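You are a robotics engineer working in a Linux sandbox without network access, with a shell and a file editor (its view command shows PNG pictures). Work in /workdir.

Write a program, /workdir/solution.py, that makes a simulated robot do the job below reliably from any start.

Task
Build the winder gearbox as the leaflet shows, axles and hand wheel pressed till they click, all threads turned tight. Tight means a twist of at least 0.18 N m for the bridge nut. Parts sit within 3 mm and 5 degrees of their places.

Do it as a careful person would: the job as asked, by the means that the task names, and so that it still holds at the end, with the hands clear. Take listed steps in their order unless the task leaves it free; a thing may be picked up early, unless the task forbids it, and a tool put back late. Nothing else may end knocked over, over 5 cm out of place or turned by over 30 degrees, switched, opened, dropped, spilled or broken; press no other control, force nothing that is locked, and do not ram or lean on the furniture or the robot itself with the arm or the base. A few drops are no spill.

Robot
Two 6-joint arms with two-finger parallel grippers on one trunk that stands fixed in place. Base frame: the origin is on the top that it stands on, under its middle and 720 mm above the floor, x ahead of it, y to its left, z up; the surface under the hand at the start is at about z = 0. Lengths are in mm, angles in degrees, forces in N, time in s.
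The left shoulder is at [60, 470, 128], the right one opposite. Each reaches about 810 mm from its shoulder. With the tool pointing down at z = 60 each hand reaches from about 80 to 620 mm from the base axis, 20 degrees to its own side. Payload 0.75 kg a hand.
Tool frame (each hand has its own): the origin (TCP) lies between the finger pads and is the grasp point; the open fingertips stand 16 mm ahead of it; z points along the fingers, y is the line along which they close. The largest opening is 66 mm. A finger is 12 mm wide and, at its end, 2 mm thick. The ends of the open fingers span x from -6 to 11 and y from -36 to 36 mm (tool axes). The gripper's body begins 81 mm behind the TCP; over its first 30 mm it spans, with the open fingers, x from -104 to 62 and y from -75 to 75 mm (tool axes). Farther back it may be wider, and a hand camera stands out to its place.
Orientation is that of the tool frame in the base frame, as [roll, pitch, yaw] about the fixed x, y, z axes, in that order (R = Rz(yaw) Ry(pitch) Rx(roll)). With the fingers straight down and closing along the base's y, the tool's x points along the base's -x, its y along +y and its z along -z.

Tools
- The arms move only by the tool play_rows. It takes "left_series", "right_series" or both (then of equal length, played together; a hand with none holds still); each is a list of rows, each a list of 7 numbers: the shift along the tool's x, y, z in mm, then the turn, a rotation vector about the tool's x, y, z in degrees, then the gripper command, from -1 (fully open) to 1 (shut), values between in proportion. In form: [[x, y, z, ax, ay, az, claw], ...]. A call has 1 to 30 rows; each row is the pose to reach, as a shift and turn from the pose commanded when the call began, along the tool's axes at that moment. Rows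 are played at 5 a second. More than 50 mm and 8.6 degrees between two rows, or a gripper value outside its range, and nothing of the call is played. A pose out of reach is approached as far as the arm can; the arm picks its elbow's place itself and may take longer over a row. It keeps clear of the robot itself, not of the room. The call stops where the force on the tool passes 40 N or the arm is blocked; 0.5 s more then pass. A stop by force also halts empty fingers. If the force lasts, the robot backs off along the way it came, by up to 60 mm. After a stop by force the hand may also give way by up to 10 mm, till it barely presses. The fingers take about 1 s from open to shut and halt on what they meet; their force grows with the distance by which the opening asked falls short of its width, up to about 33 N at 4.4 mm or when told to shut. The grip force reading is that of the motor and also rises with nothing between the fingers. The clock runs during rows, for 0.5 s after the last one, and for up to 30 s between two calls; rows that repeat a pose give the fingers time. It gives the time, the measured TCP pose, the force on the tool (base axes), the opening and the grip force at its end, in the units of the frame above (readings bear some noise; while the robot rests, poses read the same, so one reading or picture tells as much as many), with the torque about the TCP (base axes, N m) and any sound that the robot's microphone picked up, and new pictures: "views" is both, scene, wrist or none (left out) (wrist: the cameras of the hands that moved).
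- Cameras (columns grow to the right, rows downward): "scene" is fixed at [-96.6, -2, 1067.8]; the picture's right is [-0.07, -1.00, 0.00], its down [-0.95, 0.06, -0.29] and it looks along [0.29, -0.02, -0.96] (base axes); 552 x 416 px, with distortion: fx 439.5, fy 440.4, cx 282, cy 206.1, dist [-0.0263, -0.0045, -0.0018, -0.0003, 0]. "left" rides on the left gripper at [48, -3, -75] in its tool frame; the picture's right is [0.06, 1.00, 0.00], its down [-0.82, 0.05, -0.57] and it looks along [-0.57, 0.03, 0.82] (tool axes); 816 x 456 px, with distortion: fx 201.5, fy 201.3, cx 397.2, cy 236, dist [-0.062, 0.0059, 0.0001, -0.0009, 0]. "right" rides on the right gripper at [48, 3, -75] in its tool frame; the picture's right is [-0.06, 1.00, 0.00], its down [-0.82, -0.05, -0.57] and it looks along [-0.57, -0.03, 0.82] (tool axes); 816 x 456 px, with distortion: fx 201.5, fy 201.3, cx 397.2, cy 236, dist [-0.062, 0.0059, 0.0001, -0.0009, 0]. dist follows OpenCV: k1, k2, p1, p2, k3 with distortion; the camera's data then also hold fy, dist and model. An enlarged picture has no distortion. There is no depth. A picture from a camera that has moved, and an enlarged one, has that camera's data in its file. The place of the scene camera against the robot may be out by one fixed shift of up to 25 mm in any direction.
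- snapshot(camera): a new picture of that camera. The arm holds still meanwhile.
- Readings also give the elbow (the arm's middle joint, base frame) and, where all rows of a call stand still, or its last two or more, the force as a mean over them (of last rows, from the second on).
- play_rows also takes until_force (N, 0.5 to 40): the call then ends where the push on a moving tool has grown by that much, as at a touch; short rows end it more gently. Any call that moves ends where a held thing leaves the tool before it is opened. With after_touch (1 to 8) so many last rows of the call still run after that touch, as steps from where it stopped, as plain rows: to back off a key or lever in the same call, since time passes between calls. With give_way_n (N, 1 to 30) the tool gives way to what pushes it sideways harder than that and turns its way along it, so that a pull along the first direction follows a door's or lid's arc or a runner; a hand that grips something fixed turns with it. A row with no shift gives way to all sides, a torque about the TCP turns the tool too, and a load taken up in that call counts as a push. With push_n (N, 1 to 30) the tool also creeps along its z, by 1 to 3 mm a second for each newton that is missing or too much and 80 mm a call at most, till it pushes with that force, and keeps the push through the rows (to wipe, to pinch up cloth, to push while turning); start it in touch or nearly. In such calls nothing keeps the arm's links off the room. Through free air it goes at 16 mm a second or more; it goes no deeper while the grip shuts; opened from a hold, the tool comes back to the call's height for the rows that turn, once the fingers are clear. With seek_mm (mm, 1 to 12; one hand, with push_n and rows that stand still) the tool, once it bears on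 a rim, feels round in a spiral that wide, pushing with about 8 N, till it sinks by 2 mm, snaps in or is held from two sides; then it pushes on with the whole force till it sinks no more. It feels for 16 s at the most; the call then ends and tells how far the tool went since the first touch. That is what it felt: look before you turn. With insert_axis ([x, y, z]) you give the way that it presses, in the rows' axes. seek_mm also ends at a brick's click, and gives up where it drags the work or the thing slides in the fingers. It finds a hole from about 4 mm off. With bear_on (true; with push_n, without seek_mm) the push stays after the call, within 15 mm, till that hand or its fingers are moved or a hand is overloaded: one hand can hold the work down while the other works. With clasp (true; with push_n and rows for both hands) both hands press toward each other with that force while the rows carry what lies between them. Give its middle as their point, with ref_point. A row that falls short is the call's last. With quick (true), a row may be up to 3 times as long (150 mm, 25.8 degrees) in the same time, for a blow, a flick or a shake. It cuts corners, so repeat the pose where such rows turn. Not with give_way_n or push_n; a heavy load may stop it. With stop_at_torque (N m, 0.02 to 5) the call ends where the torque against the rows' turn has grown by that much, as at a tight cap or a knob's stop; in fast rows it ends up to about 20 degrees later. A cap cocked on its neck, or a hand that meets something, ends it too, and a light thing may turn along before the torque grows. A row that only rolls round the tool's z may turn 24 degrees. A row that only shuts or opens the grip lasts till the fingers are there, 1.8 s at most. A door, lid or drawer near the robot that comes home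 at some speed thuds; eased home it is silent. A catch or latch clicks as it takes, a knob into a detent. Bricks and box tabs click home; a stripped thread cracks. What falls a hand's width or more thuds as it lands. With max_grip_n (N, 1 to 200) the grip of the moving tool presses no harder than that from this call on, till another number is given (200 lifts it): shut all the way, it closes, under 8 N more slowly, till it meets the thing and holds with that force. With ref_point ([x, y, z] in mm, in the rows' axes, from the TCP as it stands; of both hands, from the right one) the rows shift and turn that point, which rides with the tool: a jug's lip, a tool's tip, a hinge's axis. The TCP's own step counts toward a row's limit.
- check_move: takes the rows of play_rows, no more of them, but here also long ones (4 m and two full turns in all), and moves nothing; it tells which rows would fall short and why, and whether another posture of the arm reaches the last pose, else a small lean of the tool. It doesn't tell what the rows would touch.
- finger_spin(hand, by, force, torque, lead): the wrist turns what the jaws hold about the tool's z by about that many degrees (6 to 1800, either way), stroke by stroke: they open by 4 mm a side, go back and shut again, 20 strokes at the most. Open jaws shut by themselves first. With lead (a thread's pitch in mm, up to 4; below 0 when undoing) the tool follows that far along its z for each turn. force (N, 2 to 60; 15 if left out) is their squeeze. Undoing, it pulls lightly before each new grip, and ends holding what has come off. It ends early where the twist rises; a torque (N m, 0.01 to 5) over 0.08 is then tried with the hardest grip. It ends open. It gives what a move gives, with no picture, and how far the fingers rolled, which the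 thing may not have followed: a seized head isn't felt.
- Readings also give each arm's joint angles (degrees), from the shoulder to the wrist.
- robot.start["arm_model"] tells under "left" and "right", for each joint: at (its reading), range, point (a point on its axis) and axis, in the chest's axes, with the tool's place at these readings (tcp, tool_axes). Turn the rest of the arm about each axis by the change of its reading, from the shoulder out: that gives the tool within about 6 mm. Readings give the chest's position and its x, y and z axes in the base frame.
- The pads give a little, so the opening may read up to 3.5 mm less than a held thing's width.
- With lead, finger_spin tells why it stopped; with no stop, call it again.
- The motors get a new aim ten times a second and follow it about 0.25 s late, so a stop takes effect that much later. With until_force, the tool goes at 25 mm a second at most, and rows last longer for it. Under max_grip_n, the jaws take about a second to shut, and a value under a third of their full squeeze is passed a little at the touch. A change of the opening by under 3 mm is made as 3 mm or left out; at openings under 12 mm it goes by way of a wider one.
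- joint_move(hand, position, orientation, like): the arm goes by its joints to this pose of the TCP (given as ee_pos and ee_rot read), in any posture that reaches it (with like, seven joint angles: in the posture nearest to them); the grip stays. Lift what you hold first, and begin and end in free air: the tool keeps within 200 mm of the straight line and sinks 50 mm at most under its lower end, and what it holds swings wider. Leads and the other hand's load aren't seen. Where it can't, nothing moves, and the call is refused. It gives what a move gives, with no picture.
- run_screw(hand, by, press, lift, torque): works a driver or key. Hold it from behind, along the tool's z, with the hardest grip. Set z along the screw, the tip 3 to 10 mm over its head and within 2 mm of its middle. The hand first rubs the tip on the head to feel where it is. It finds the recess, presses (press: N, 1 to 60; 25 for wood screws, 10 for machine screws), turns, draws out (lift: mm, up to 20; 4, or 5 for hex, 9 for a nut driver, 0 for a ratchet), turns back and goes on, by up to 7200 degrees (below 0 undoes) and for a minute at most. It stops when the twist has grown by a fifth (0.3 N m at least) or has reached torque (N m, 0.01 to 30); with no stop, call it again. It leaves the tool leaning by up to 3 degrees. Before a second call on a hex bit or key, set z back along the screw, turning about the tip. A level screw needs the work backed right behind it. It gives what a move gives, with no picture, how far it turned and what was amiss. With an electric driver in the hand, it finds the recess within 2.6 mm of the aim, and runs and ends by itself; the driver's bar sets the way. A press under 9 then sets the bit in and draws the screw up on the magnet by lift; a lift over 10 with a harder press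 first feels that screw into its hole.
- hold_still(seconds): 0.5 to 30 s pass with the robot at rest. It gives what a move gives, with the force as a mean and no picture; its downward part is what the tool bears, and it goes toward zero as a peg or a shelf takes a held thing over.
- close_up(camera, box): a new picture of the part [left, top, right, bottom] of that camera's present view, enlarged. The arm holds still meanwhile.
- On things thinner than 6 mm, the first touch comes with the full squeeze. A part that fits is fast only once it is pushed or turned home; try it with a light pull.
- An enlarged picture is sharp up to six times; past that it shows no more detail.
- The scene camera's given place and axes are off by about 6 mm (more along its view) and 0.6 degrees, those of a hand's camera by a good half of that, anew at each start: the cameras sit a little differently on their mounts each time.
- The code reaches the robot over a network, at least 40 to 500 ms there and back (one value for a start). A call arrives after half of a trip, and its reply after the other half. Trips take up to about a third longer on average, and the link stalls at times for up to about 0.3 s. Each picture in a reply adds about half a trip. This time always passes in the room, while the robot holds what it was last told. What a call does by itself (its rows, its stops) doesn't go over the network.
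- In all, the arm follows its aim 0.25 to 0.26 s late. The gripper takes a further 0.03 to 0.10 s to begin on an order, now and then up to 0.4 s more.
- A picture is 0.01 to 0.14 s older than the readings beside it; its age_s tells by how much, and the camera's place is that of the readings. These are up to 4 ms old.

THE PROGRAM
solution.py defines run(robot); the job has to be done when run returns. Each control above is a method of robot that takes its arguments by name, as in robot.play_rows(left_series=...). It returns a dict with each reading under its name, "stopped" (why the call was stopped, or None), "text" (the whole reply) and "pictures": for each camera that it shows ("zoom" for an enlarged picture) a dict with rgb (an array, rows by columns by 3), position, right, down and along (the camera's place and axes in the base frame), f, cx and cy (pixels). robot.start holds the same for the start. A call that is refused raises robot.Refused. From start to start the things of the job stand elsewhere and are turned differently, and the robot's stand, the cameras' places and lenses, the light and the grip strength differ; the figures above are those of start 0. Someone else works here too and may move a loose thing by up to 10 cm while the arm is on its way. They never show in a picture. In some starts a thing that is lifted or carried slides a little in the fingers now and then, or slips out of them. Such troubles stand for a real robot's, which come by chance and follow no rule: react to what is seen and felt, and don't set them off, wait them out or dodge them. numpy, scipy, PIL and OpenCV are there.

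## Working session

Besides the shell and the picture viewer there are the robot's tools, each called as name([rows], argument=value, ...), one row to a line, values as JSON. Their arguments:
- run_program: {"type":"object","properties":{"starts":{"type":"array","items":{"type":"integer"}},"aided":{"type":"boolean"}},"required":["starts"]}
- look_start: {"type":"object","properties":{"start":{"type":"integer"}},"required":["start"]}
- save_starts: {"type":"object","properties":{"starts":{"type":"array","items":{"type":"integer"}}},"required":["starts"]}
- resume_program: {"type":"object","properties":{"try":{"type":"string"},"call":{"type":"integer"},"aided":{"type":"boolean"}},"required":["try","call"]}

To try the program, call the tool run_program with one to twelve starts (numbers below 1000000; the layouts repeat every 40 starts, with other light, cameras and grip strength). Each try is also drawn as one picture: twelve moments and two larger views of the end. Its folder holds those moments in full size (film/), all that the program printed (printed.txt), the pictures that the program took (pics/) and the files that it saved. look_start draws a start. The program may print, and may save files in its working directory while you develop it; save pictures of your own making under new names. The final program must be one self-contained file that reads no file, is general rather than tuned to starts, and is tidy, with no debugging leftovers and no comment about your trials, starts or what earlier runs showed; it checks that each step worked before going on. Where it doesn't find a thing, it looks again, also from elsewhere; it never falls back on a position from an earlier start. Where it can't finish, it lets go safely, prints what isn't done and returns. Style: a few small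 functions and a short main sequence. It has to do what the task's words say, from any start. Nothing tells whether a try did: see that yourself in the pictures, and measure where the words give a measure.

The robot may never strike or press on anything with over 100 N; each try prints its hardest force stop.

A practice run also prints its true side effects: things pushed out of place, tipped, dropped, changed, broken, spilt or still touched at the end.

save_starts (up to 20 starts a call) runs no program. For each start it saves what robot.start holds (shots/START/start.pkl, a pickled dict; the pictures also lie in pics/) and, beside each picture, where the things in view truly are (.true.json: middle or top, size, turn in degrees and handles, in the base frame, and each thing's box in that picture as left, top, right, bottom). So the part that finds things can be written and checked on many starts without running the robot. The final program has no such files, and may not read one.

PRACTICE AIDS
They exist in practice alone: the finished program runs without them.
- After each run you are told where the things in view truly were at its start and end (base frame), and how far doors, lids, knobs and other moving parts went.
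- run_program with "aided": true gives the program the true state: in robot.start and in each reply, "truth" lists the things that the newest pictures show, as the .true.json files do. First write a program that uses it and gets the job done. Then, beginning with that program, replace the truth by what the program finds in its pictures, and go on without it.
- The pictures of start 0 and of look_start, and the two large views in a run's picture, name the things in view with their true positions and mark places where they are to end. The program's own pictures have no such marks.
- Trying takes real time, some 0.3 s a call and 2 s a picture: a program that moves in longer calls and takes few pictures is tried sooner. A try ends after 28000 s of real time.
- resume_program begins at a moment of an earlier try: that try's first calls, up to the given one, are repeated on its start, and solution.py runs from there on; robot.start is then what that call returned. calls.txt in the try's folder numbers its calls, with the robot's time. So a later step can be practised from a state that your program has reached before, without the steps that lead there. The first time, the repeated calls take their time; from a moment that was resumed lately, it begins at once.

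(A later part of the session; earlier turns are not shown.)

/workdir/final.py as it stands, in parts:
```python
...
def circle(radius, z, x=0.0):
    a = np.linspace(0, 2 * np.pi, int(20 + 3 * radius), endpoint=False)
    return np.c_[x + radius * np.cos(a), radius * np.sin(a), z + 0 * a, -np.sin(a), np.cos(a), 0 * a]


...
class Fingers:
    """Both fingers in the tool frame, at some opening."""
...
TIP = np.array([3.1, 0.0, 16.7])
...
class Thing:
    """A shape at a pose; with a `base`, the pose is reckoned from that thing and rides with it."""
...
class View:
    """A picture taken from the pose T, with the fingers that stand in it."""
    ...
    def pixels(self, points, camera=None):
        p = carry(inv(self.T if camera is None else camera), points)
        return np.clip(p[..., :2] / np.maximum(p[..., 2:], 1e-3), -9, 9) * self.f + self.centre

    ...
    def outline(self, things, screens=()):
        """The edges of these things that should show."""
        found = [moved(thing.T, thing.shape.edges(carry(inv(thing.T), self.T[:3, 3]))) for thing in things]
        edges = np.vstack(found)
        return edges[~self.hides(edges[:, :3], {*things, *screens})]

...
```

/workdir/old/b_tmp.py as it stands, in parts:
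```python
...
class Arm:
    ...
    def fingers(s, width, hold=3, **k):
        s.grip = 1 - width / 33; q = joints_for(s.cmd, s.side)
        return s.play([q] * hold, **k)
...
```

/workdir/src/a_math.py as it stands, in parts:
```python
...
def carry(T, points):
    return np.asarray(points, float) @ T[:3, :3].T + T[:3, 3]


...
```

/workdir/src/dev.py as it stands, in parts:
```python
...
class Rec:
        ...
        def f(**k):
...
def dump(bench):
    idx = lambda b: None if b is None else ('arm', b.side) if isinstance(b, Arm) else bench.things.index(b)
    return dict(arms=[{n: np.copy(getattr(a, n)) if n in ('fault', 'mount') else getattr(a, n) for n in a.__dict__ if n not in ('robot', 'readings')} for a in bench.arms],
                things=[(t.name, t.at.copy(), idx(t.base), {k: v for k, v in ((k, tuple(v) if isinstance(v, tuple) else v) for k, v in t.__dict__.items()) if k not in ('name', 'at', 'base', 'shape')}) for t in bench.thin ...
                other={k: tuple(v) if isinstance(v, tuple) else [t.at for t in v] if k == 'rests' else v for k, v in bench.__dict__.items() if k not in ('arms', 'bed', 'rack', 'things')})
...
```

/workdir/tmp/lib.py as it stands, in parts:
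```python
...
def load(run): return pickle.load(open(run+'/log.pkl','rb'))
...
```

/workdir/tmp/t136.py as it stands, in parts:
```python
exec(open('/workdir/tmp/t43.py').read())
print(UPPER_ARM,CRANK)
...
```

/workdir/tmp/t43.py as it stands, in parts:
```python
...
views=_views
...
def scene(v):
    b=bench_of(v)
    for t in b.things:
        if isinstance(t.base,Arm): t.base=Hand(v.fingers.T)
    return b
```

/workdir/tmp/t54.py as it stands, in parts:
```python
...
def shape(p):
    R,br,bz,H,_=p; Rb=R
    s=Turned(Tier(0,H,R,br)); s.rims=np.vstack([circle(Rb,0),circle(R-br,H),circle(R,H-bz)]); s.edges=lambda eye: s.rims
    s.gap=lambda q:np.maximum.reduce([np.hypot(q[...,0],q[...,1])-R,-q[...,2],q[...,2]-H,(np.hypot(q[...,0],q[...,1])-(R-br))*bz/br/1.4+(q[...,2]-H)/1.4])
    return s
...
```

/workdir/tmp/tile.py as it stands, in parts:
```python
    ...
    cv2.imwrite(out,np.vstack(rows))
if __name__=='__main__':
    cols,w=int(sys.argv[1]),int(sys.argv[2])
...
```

View /workdir/tmp/a.png

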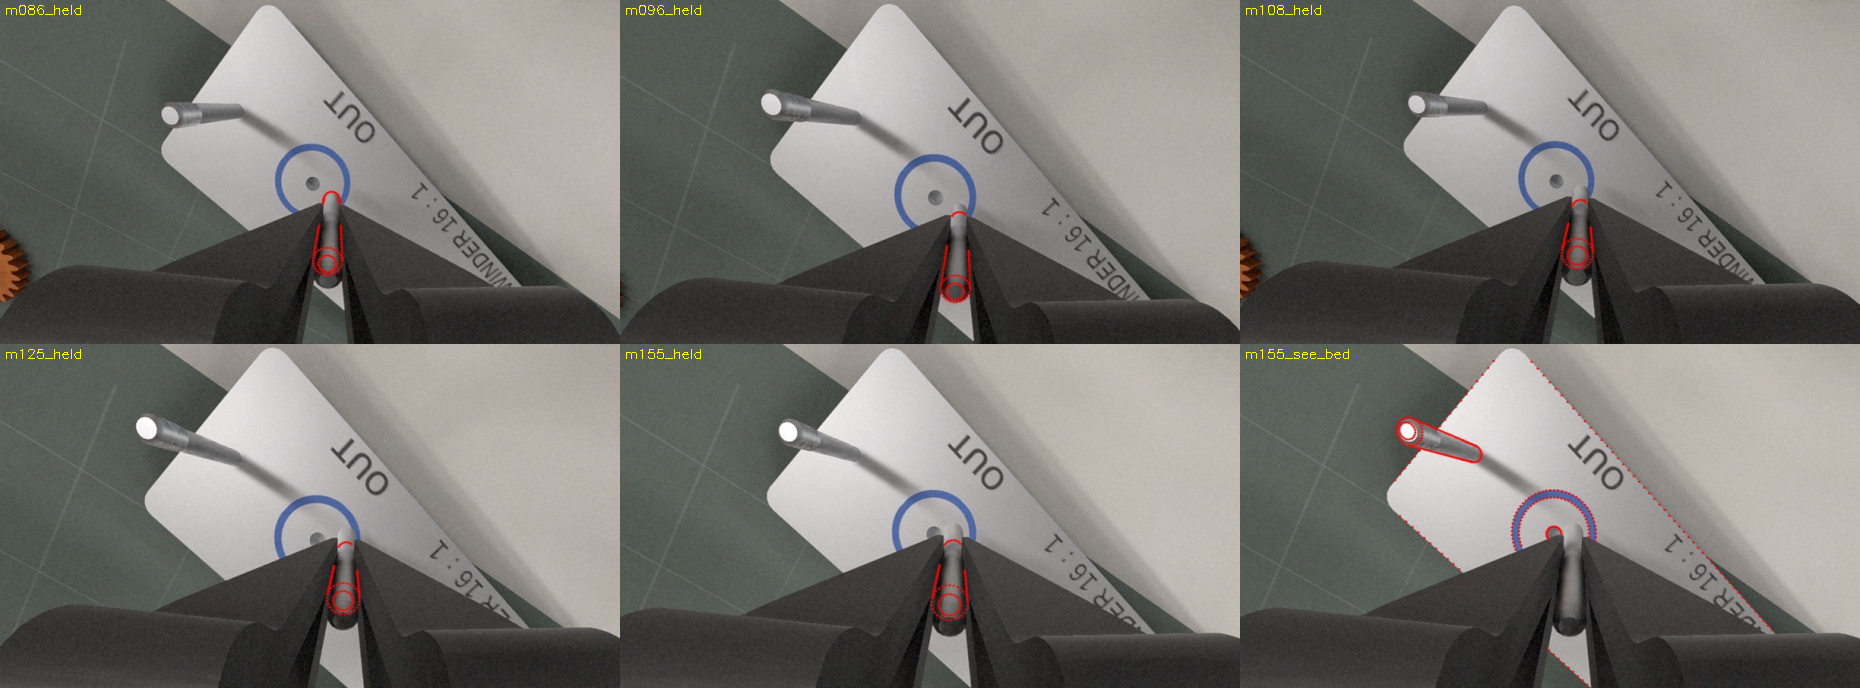

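```bash
cd /workdir && cat tmp/t43.py && cat src/c_vision.py && sed -n 1,169p src/b_shapes.py
```

```text
exec(open('/workdir/tmp/off.py').read())
_views=views
for f in ('d_arm','e_cal','f_plan','g_find','h_job'): exec(open(f'/workdir/src/{f}.py').read())
exec(open('/workdir/src/dev.py').read().split('_fit, _look')[0])
views=_views
class R: start={}
def bench_of(v): return restore(Bench(R),v.state)

class Hand:
    def __init__(s,T): s.T=T
def scene(v):
    b=bench_of(v)
    for t in b.things:
        if isinstance(t.base,Arm): t.base=Hand(v.fingers.T)
    return b


# ---------------------------------------------------------------- pictures


class View:
    """A picture taken from the pose T, with the fingers that stand in it."""

    def __init__(self, picture, T, fingers):
        self.rgb = picture["rgb"].astype(np.float32) + 8
        self.f = np.array([picture["f"], picture.get("fy", picture["f"])])
        self.centre = np.array([picture["cx"], picture["cy"]])
        self.T, self.fingers, self.slopes = T, fingers, {}
        self.size, self.white = np.array(self.rgb.shape[1::-1]), np.percentile(self.rgb[::4, ::4], 90, axis=(0, 1))

    def pixels(self, points, camera=None):
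        p = carry(inv(self.T if camera is None else camera), points)
        return np.clip(p[..., :2] / np.maximum(p[..., 2:], 1e-3), -9, 9) * self.f + self.centre

    def sample(self, uv, image=None):
        """Colours at an array of pixels, NaN outside the picture."""
        uv = uv.astype(np.float32)
        return cv2.remap(self.rgb if image is None else image, uv[..., 0], uv[..., 1], cv2.INTER_LINEAR,
                         borderMode=cv2.BORDER_CONSTANT, borderValue=(np.nan,) * 4)

    def colours(self, points):
        return np.nan_to_num(self.sample(self.pixels(points)[None])[0], nan=1)

    def plan(self, z):
        """A map of what lies at the height z round the picture's middle: its cells and their log colours."""
        ray = self.T[:3, :3] @ np.r_[(self.size / 2 - self.centre) / self.f, 1]
        cells = self.T[:3, 3] + ray * (z - self.T[2, 3]) / ray[2] + square(270)
        return cells, np.log(self.sample(self.pixels(cells)))

    def hides(self, points, screens):
        """Which points lie outside the picture, or behind the fingers or one of `screens`."""
        rays = points[:, None] + unit(self.T[:3, 3] - points)[:, None] * SIGHT_STEPS[:, None]
        hidden = (abs(self.pixels(points) / self.size - 0.5) > 0.495).any(1)
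        for thing in screens:
            hidden |= (thing.gap(rays) < -0.05).any(1)
        return hidden | (self.fingers.gap(rays) < 0.3).any(1)

    def outline(self, things, screens=()):
        """The edges of these things that should show."""
        found = [moved(thing.T, thing.shape.edges(carry(inv(thing.T), self.T[:3, 3]))) for thing in things]
        edges = np.vstack(found)
        return edges[~self.hides(edges[:, :3], {*things, *screens})]

    def across(self, edges):
        """Each edge point's pixel, the way across the edge there, and the pixels per mm."""
        uv = self.pixels(edges[:, :3])
        along = self.pixels(edges[:, :3] + 0.1 * edges[:, 3:]) - uv
        depth = carry(inv(self.T), edges[:, :3])[:, 2:]
        return uv, unit(along[:, ::-1] * [1, -1]), self.f[0] / np.maximum(depth, 10)


SIGHT_STEPS = np.r_[0.5, 1, 2, 3, np.arange(4, 60, 2), np.arange(60, 260, 5)]


def moved(T, edges):
    return np.c_[carry(T, edges[:, :3]), edges[:, 3:] @ T[:3, :3].T]


def trace(view, edges, reach):
    """Finds each edge within `reach` mm: its pixel, and the way across it, scaled to mm and by trust."""
    uv, normal, scale = view.across(edges)
    offsets = np.arange(-reach - 1, reach + 1, 0.1)
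    line = uv[:, None] + (normal * scale)[:, None] * offsets[:, None]
    aside = (normal[:, ::-1] * [1, -1] * scale)[:, None]
    colours = np.mean([view.sample(line + aside * s) for s in (-0.25, 0, 0.25)], axis=0)
    sigma = max(1.2, 10 / np.median(scale))
    slope = np.nan_to_num(norm(gaussian_filter1d(colours, sigma, axis=1, order=1), axis=2))
    contrast = np.nan_to_num(2.5 * sigma * slope / gaussian_filter1d(colours.mean(2), sigma, axis=1))
    peak = (slope >= np.roll(slope, 1, 1)) & (slope > np.roll(slope, -1, 1)) & (abs(offsets) < reach)
    merit = peak * np.minimum(contrast, 0.3) * np.exp(-(offsets / reach) ** 2)
    rows, best = np.arange(len(uv)), np.clip(merit.argmax(1), 1, len(offsets) - 2)
    a, b, c = (slope[rows, best + i] for i in (-1, 0, 1))
    offset = offsets[best] + 0.1 * np.clip((a - c) / (2 * (a - 2 * b + c) - 1e-9), -1, 1)
    trust = (merit[rows, best] > 0) * np.clip(contrast[rows, best] / 0.15 - 0.3, 0, 1)
    return uv + normal * scale * offset[:, None], normal / scale * trust[:, None]


def fit(view, T, edges, doubt, reaches=(1.5, 1.0, 0.6, 0.4)):
    """Refines the pose T of what has these edges; `doubt` is how far each freedom may be off.

    Returns the pose and the share of the edges that were met."""
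    if len(edges) < 12:
        return T, 0.0
    edges, x = moved(inv(T), edges), np.zeros(6)
    for reach in reaches:
        uv, normal = trace(view, moved(T @ twist(x), edges), reach)

        def misfit(x):
            off = view.pixels(carry(T @ twist(x), edges[:, :3])) - uv
            return np.r_[(off * normal).sum(1), 0.05 * len(edges) ** 0.5 * x / doubt]

        x = least_squares(misfit, x, loss=lambda z: lenient(z, len(edges)), f_scale=reach / 3, max_nfev=20).x
    trust = norm(normal * view.across(moved(T @ twist(x), edges))[2], axis=1)
    return T @ twist(x), np.mean(trust * (abs(misfit(x)[:-6]) < 0.25 * trust))


def lenient(z, count):
    """A loss that forgives outliers among the first `count` residuals only."""
    loss = np.array([z, np.ones_like(z), np.zeros_like(z)])
    t = 1 + z[:count]
    loss[:, :count] = np.log(t), 1 / t, -1 / t ** 2
    return loss


def match(view, edges, moves, blur):
    """How well the picture bears out these edges, shifted by each of `moves`: up to 1."""
    if len(edges) < 12:
        return np.zeros(len(moves))
    _, normal, scale = view.across(edges)
    sigma = max(0.8, round(2 * blur * np.median(scale)) / 2)
    if sigma not in view.slopes:
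        smooth = cv2.GaussianBlur(np.log(view.rgb), (0, 0), sigma)
        view.slopes[sigma] = [cv2.Sobel(smooth, -1, i, 1 - i) * sigma * 0.3 for i in (1, 0)]
    uv = view.pixels(edges[:, :3] + moves[:, None])
    gx, gy = (np.nan_to_num(view.sample(uv, slope)) for slope in view.slopes[sigma])
    across, whole = ((gx * normal[:, :1] + gy * normal[:, 1:]) ** 2).sum(2), (gx ** 2 + gy ** 2).sum(2)
    return ((2 * across - whole) / (whole + 0.08 ** 2)).mean(1)


def grid(reach, step):
    x, y = np.meshgrid(*[np.arange(-reach, reach + step / 2, step)] * 2)
    return np.c_[x.ravel(), y.ravel(), 0 * x.ravel()]


def square(reach):
    """The cells of a map."""
    count = int(reach / 1.5)
    return grid(count * 1.5, 1.5).reshape(2 * count + 1, -1, 3)


def resemblance(field, pattern):
    """How like the pattern a map is round each cell, up to 1."""
    def mean(image, kernel):
        return cv2.filter2D(image.astype(np.float32), -1, kernel / kernel.sum())

    known, filled = ~np.isnan(field), np.nan_to_num(field)
    shares, means, squares = ([mean(image, np.maximum(sign * pattern, 0)) for sign in (1, -1)]
                              for image in (known, filled, filled ** 2))
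    seen = np.minimum(*shares) > 0.8
    means, squares = (np.array(sums) / np.maximum(shares, 0.5) for sums in (means, squares))
    return seen * (means[0] - means[1]) / 2 / np.sqrt(abs(squares.mean(0) - means.mean(0) ** 2) + 0.05 ** 2)


def peaks(cells, scores, count):
    """The highest summits of a map, as (score, place)."""
    summits = np.where(scores >= cv2.dilate(scores, np.ones((11, 11))), scores, -1).ravel()
    return [(summits[i], cells.reshape(-1, 3)[i]) for i in np.argsort(-summits)[:count]]


def first(pair):
    return pair[0]


# ---------------------------------------------------------------- shapes

Tier = namedtuple("Tier", "foot top radius bevel teeth", defaults=(0, None))


def strokes(corners, spacing=1.0):
    """Points along a chain of corners, each with its direction, as rows of six."""
    corners = np.asarray(corners, float)
    rows = []
    for a, b in zip(corners, corners[1:]):
        count = max(1, round(norm(b - a) / spacing))
        rows += [np.r_[a + (b - a) * (i + 0.5) / count, unit(b - a)] for i in range(count)]
    return np.array(rows)


def circle(radius, z, x=0.0):
    a = np.linspace(0, 2 * np.pi, int(20 + 3 * radius), endpoint=False)
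    return np.c_[x + radius * np.cos(a), radius * np.sin(a), z + 0 * a, -np.sin(a), np.cos(a), 0 * a]


def toothed(count, flank, z):
    """The rim of a toothed face with a gap at angle 0; `flank` runs from a tooth's middle on, as (pitches, radius)."""
    pitches, r = np.transpose([(-s, r) for s, r in flank[:0:-1]] + flank)
    angles = 2 * np.pi / count * (np.arange(count)[:, None] + 0.5 + pitches)
    return np.vstack([strokes(np.c_[r * np.cos(a), r * np.sin(a), z + 0 * a], 2) for a in angles])


class Turned:
    """A round part standing on its foot: tiers about a bore with a bevelled mouth."""

    def __init__(self, *tiers, bore=0.0, mouth=0.0):
        self.tiers, self.bore = tiers, bore + mouth
        self.height, self.radius = tiers[-1].top, max(tier.radius for tier in tiers)
        self.half = np.array([self.radius, self.radius, self.height / 2])
        self.face = max(tiers, key=lambda tier: tier.radius).top
        self.patch = circle((bore + tiers[-1].radius) / 2, self.height)[:, :3]
        teeth = [tier.teeth[0] for tier in tiers if tier.teeth]
        self.toothed = bool(teeth)
        self.turns = np.arange(0, 360 / min(teeth), 90 / max(teeth)) if teeth else [0]
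        rims = [circle(self.bore, self.height)] if bore else []
        rims += [circle(bore, self.height - mouth)] if mouth else []
        for foot, top, radius, bevel, teeth in tiers:
            if teeth:
                rims.append(toothed(*teeth, top))
            else:
                rims += [circle(radius, foot), circle(radius - bevel, top)]
                rims += [circle(radius, top - bevel)] if bevel else []
        self.rims = np.vstack(rims)

    def edges(self, eye):
        found = [self.rims]
        for tier in self.tiers:
            for side in (1, -1) if not tier.teeth else ():
                a = np.arctan2(eye[1], eye[0]) + side * np.arccos(min(1, tier.radius / norm(eye[:2])))
                x, y = tier.radius * np.cos(a), tier.radius * np.sin(a)
                found.append(strokes([(x, y, tier.foot), (x, y, tier.top - tier.bevel)], 1.5))
        return np.vstack(found)

    def gap(self, p):
        r, z = np.hypot(p[..., 0], p[..., 1]), p[..., 2]
        outside = [np.max([r - radius, foot - z, z - top, (r - radius + z - top + bevel) / 2], axis=0)
                   for foot, top, radius, bevel, _ in self.tiers]
        return np.maximum(np.min(outside, axis=0), self.bore - r if self.bore else -r - 9)


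class Plate:
    """A slab with rounded corners and circles, as (x, radius), on its top."""

    def __init__(self, length, width, foot, height, corner, circles=()):
        self.half = np.array([length, width, height]) / 2
        self.height = self.face = height
        self.patch, self.turns, self.toothed = circle(10, height)[:, :3], np.arange(-2.1, 2.2, 0.7), False
        x, y = self.half[:2]
        sides = [strokes(ends, 3) for z in (foot, height) for s in (1, -1)
                 for ends in ([(corner - x, s * y, z), (x - corner, s * y, z)],
                              [(s * x, corner - y, z), (s * x, y - corner, z)])]
        self.rims = np.vstack(sides + [circle(radius, height, at) for at, radius in circles])

    def edges(self, eye):
        return self.rims

    def gap(self, p):
        return (abs(p - UP * self.half) - self.half).max(-1)


class Fingers:
    """Both fingers in the tool frame, at some opening."""

    def __init__(self, width):
        self.width = width

    def edges(self, eye):
        return np.vstack([strokes((chain + [0, self.width / 2, 0]) * [1, s, 1])
                          for s in (1, -1) for chain in FINGER_EDGES])

    def gap(self, p):
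        x, y, back = p[..., 0], abs(p[..., 1]) - self.width / 2, TIP[2] - p[..., 2]
        return np.max([-back, back - 100, 0.105 * back - y, y - np.interp(back, (0, 56, 96), (2, 26, 30)),
                       np.interp(back, (0, 70), (TIP[0] - 5, -29)) - x,
                       x - np.interp(back, (0, 54, 70), (TIP[0] + 5, 20, 30))], axis=0)


TIP = np.array([3.1, 0.0, 16.7])
FINGER_EDGES = TIP + [[(5, 2, 0), (10.5, 14.3, -28)], [(5, 0, 0), (-5, 0, 0)], [(-5, 0, 0), (-11.7, 1.85, -20)]]

PITCH, STUD_X, BED_TOP, AXLE_FOOT, REST_TOP = 36.35, 115.0, 16.0, 6.0, 12.0
WHEEL_TEETH = 24, [(0, 25.7), (0.075, 25.7), (0.225, 24), (0.3, 21.5), (0.5, 21.5)]
PINION_TEETH = 12, [(0, 13.7), (0.06, 13.7), (0.225, 12), (0.26, 9.5), (0.5, 9.5)]
LOBES = 12, [(0, 13), (0.3, 11.9), (0.5, 11.7)]


def tube(height):
    return Turned(Tier(0, height, 6.5, 0.4), bore=3.15, mouth=0.6)


SHAPES = {
    "bed": Plate(260, 76.1, 2.6, BED_TOP, 8, [(i * PITCH, 3) for i in range(-2, 3)]
                 + [(i * PITCH, radius) for i in (-2, 2) for radius in (14.15, 16.95)]),
    "bridge": Plate(256, 30, 0, 6, 10, [(x, 3.45) for x in (-STUD_X, -PITCH, 0, PITCH, 2 * PITCH, STUD_X)] + [(-2 * PITCH, 7.45)]),
    "rack": Plate(190, 40, 0, 24, 4, [(38 * i, 3.7) for i in range(-2, 3)]), "rest": Plate(170, 46, 0, 12, 2),
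    "stud": Turned(Tier(0, 62, 3, 1.2)),
    "axle": Turned(Tier(1.2, 64, 3, 1.2)),
    "short spacer": tube(9), "medium spacer": tube(18), "long spacer": tube(27), "pillar": tube(48),
    "input gear": Turned(Tier(0, 8, 13.7, 0, PINION_TEETH), Tier(8, 59, 7, 0.4), Tier(59, 67, 5, 0.4),
                         bore=3.15, mouth=0.5),
    "double gear": Turned(Tier(0, 8, 25.7, 0, WHEEL_TEETH), Tier(8, 17, 13.7, 0, PINION_TEETH), bore=3.15),
    "output gear": Turned(Tier(0, 8, 25.7, 0, WHEEL_TEETH), Tier(8, 20, 15.3), bore=3.15),
    "nut": Turned(Tier(0, 4, 6.5), Tier(4, 15, 13, 0, LOBES), bore=3.15),
    "hand wheel": Turned(Tier(0, 15, 21, 2)),
}


NOWHERE = shift(0, 0, -999)


class Thing:
    """A shape at a pose; with a `base`, the pose is reckoned from that thing and rides with it."""

    def __init__(self, name, at, base=None, shape=None):
        self.name, self.at, self.base, self.shape = name, at, base, shape or SHAPES[name]
        self.step = None  # the leaflet's step that it was fitted for
        self.origin = self.stance = None  # while held: where it stood, and the hand's yaw and lean for placing it
        self.turned, self.tight = 0, False  # of a nut

    @property
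    def T(self):
        return self.at if self.base is None else self.base.T @ self.at

    @T.setter
    def T(self, T):
        self.at = T if self.base is None else inv(self.base.T) @ T

    def lose(self):
        self.at, self.base, self.step, self.turned = NOWHERE, None, None, 0

    def gap(self, points):
        """Roughly how far these points lie outside of it."""
        return self.shape.gap(carry(inv(self.T), points))

    @property
    def place(self):
        return self.T[:3, 3]

    def cage(self, margin):
        """The corners of a box round it."""
        x, y = self.shape.half[:2] + margin
        return carry(self.T, [(i * x, j * y, z) for i in (1, -1) for j in (1, -1) for z in (0, self.shape.height)])
```

```bash
cd /workdir && cat tmp/off.py; cat > tmp/t140.py <<'EOF'
exec(open('/workdir/tmp/t43.py').read())
import sys
run=sys.argv[1]; ns=list(map(int,sys.argv[2:]))
vs=[v for v in views(run) if v.n in ns]
ims=[]
for v in vs:
    b=scene(v); part=[t for t in b.things if isinstance(t.base,Hand)]
    part=part[0] if part else None
    c=v.pixels(carry(v.fingers.T,TIP+(0,0,-8)))
    s=v.f[0]/90*0.9
    im=(255*((v.rgb[...,::-1]-8)/255)**0.6).astype(np.uint8)
    x0,y0=int(c[0]-22*s),int(c[1]-25*s); x1,y1=int(c[0]+22*s),int(c[1]+45*s)
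    crop=im[max(0,y0):y1,max(0,x0):x1]
    crop=cv2.resize(crop,(440,700),interpolation=cv2.INTER_CUBIC); cv2.putText(crop,str(v.n),(5,20),0,0.7,(0,255,255),2)
    ims.append(crop)
    print(v.n,v.f,v.size,s)
cv2.imwrite('/workdir/tmp/a.png',np.hstack(ims))
EOF
python3 tmp/t140.py 090_start40 86 96 108 125
```

```text
import sys,pickle,glob,time
for f in ('a_math','b_shapes','c_vision'): exec(open(f'/workdir/src/{f}.py').read())
sys.path.insert(0,'/workdir/tmp'); from tile import tile
np.set_printoptions(suppress=True, linewidth=200, precision=2)
def ee(r,n): return pose(r[n+'_ee_pos'],Rotation.from_euler('xyz',r[n+'_ee_rot'],degrees=True).as_rotvec(degrees=True))
def setfault(v,fault):
    v.tool=tool_at(v.q+fault[:6],v.side); v.T=v.tool@twist(fault[6:])@MOUNT[v.side]; v.fingers=Thing('fingers',v.tool,shape=Fingers(v.width))
def zooms(run,faults=None):
    L=pickle.load(open(f'/workdir/runs/{run}/log.pkl','rb')); out=[]
    for i,(n,k,r) in enumerate(L):
        if n=='close_up' and k['camera']!='scene':
            nm=k['camera']; side=1 if nm=='left' else -1
            v=View(r['pictures']['zoom'],None,None); v.side=side; v.i=i; v.q=joints_for(ee(last,nm),side); v.width=last[nm+'_gripper_width']; v.truth=r.get('truth')
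            setfault(v,faults[side] if faults else np.zeros(12)); out.append(v)
        elif 'left_ee_pos' in r: last=r
    return out
def draw(v,pts,col=(0,0,255),im=None,gamma=.7):
    if im is None: im=(255*((v.rgb[...,::-1]-8)/255)**gamma).astype(np.uint8).copy()
    for u in v.pixels(pts[:,:3]): cv2.circle(im,(int(u[0]*8),int(u[1]*8)),7,col,-1,cv2.LINE_AA,3)
    return im
TRUTH=pickle.load(open('/workdir/tmp/allt.pkl','rb'))
def views(run):
    V=pickle.load(open(f'/workdir/runs/{run}/views.pkl','rb')); F=sorted(glob.glob(f'/workdir/runs/{run}/pics/*zoom*.png'),key=lambda f:int(f.split('/')[-1].split('_')[0]))[-len(V):]; out=[]
    for d,f in zip(V,F):
        v=View(dict(rgb=cv2.imread(f)[...,::-1],f=d['f'][0],fy=d['f'][1],cx=d['centre'][0],cy=d['centre'][1]),d['T'],Thing('fingers',d['tool'],shape=Fingers(d['width'])))
        v.__dict__.update({k:d[k] for k in ('n','who','side','q','state','truth','tool')}); v.file=f; yield v
86 [441.7 441.7] [816 453] 4.417
96 [449.8 449.8] [816 453] 4.498
108 [463.5 463.5] [816 453] 4.635000000000001
125 [477.4 477.4] [816 453] 4.774
```

View /workdir/tmp/a.png

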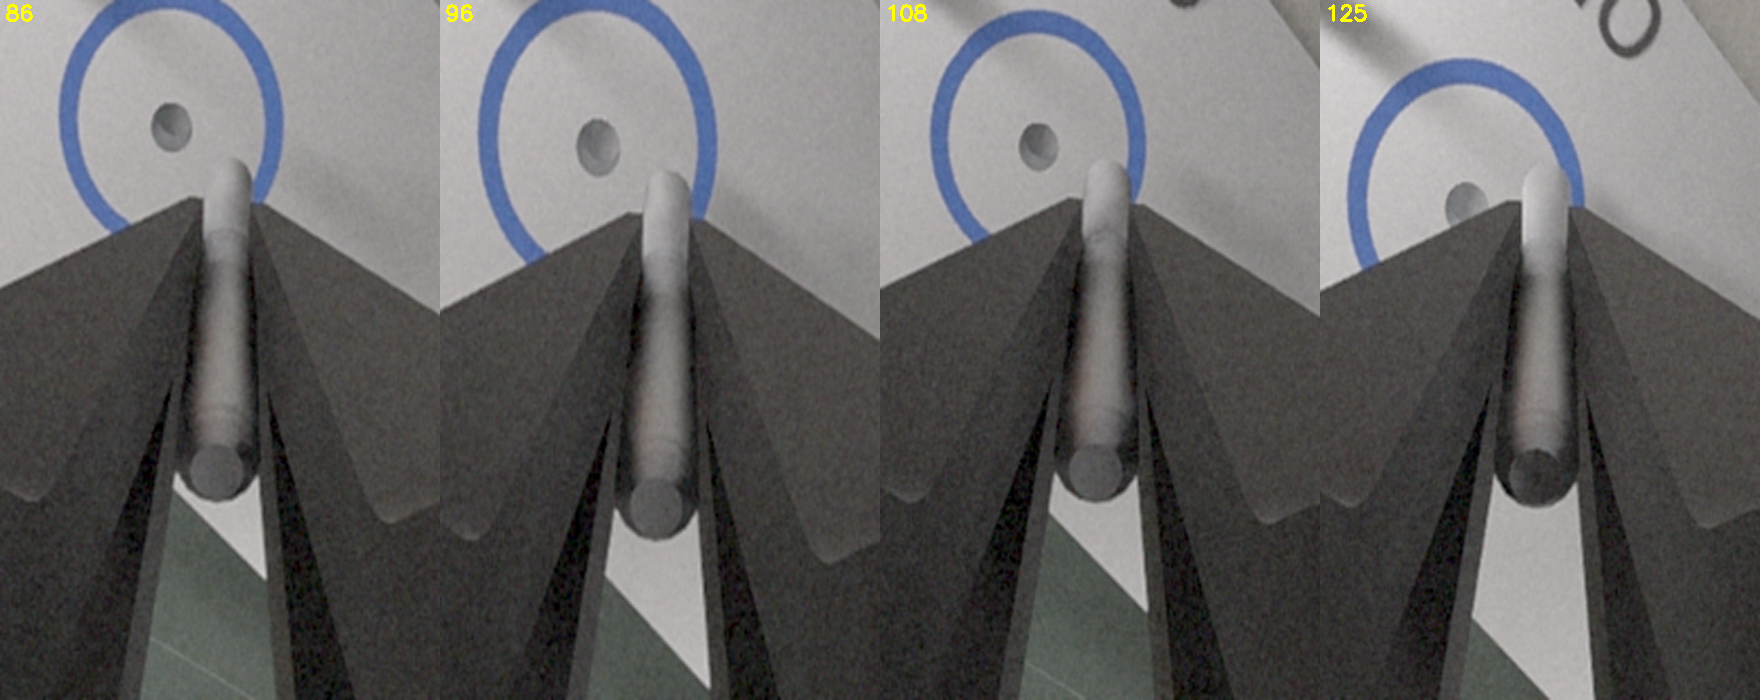

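```bash
cd /workdir && cat > tmp/t141.py <<'EOF'
exec(open('/workdir/tmp/t43.py').read())
import sys,os
# collect first-look views of each axle hold
out=[]
for run in sorted(os.listdir('/workdir/runs')):
    if run[:3] not in ('087','088','090'): continue
    if not os.path.exists(f'/workdir/runs/{run}/views.pkl'): continue
    last=None; k=0
    for v in views(run):
        if v.who!='line_up': 
            if v.who=='locate': last=None
            continue
        b=scene(v); part=[t for t in b.things if isinstance(t.base,Hand)]
        if not part: continue
        if part[0].name!='axle': break
        if last is None: last=part[0].at.copy(); k+=1; i=0
        i+=1
        if i>4: continue
        out.append(dict(run=run,n=v.n,k=k,i=i,prior=last,at=part[0].at.copy(),file=v.file,f=v.f,centre=v.centre,T=v.T,tool=v.tool,width=v.fingers.shape.width))
pickle.dump(out,open('/workdir/tmp/axv.pkl','wb')); print(len(out), sum(d['i']==1 for d in out))
EOF
python3 tmp/t141.py
cat > tmp/t142.py <<'EOF'
exec(open('/workdir/tmp/t43.py').read())
import sys
D=pickle.load(open('/workdir/tmp/axv.pkl','rb'))
def view_of(d): return View(dict(rgb=cv2.imread(d['file'])[...,::-1],f=d['f'][0],fy=d['f'][1],cx=d['centre'][0],cy=d['centre'][1]),d['T'],Thing('fingers',d['tool'],shape=Fingers(d['width'])))
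def crop(v,Ts,label,W=150,H=420):
    c=v.pixels(carry(v.fingers.T,TIP+(0,0,-8))); s=v.f[0]/100
    im=(255*((v.rgb[...,::-1]-8)/255)**0.6).astype(np.uint8)
    k=H/(60*s); M=np.array([[k,0,W/2-k*c[0]],[0,k,H*0.36-k*c[1]]])
    im=cv2.warpAffine(im,M,(W,H),flags=cv2.INTER_CUBIC)
    for T,col in Ts:
        for u in v.pixels(v.outline([Thing('axle',T)])[:,:3]):
            u=M@np.r_[u,1]; cv2.circle(im,(int(u[0]*8),int(u[1]*8)),6,col,-1,cv2.LINE_AA,3)
    cv2.putText(im,label,(2,14),0,0.45,(0,255,255),1); return im
def sheet(ims,cols=12):
    ims=ims+[ims[0]*0]*(-len(ims)%cols)
    cv2.imwrite('/workdir/tmp/a.png',np.vstack([np.hstack(ims[i:i+cols]) for i in range(0,len(ims),cols)]))
if __name__=='__main__':
    ds=[d for d in D if d['i']==1 and d['run'][:3]=='090'][:36]
    sheet([crop(view_of(d),[(d['tool']@d['prior'],(0,0,255))],'%s %d'%(d['run'][-2:],d['n'])) for d in ds])
EOF
python3 tmp/t142.py
```

```text
102 84
```

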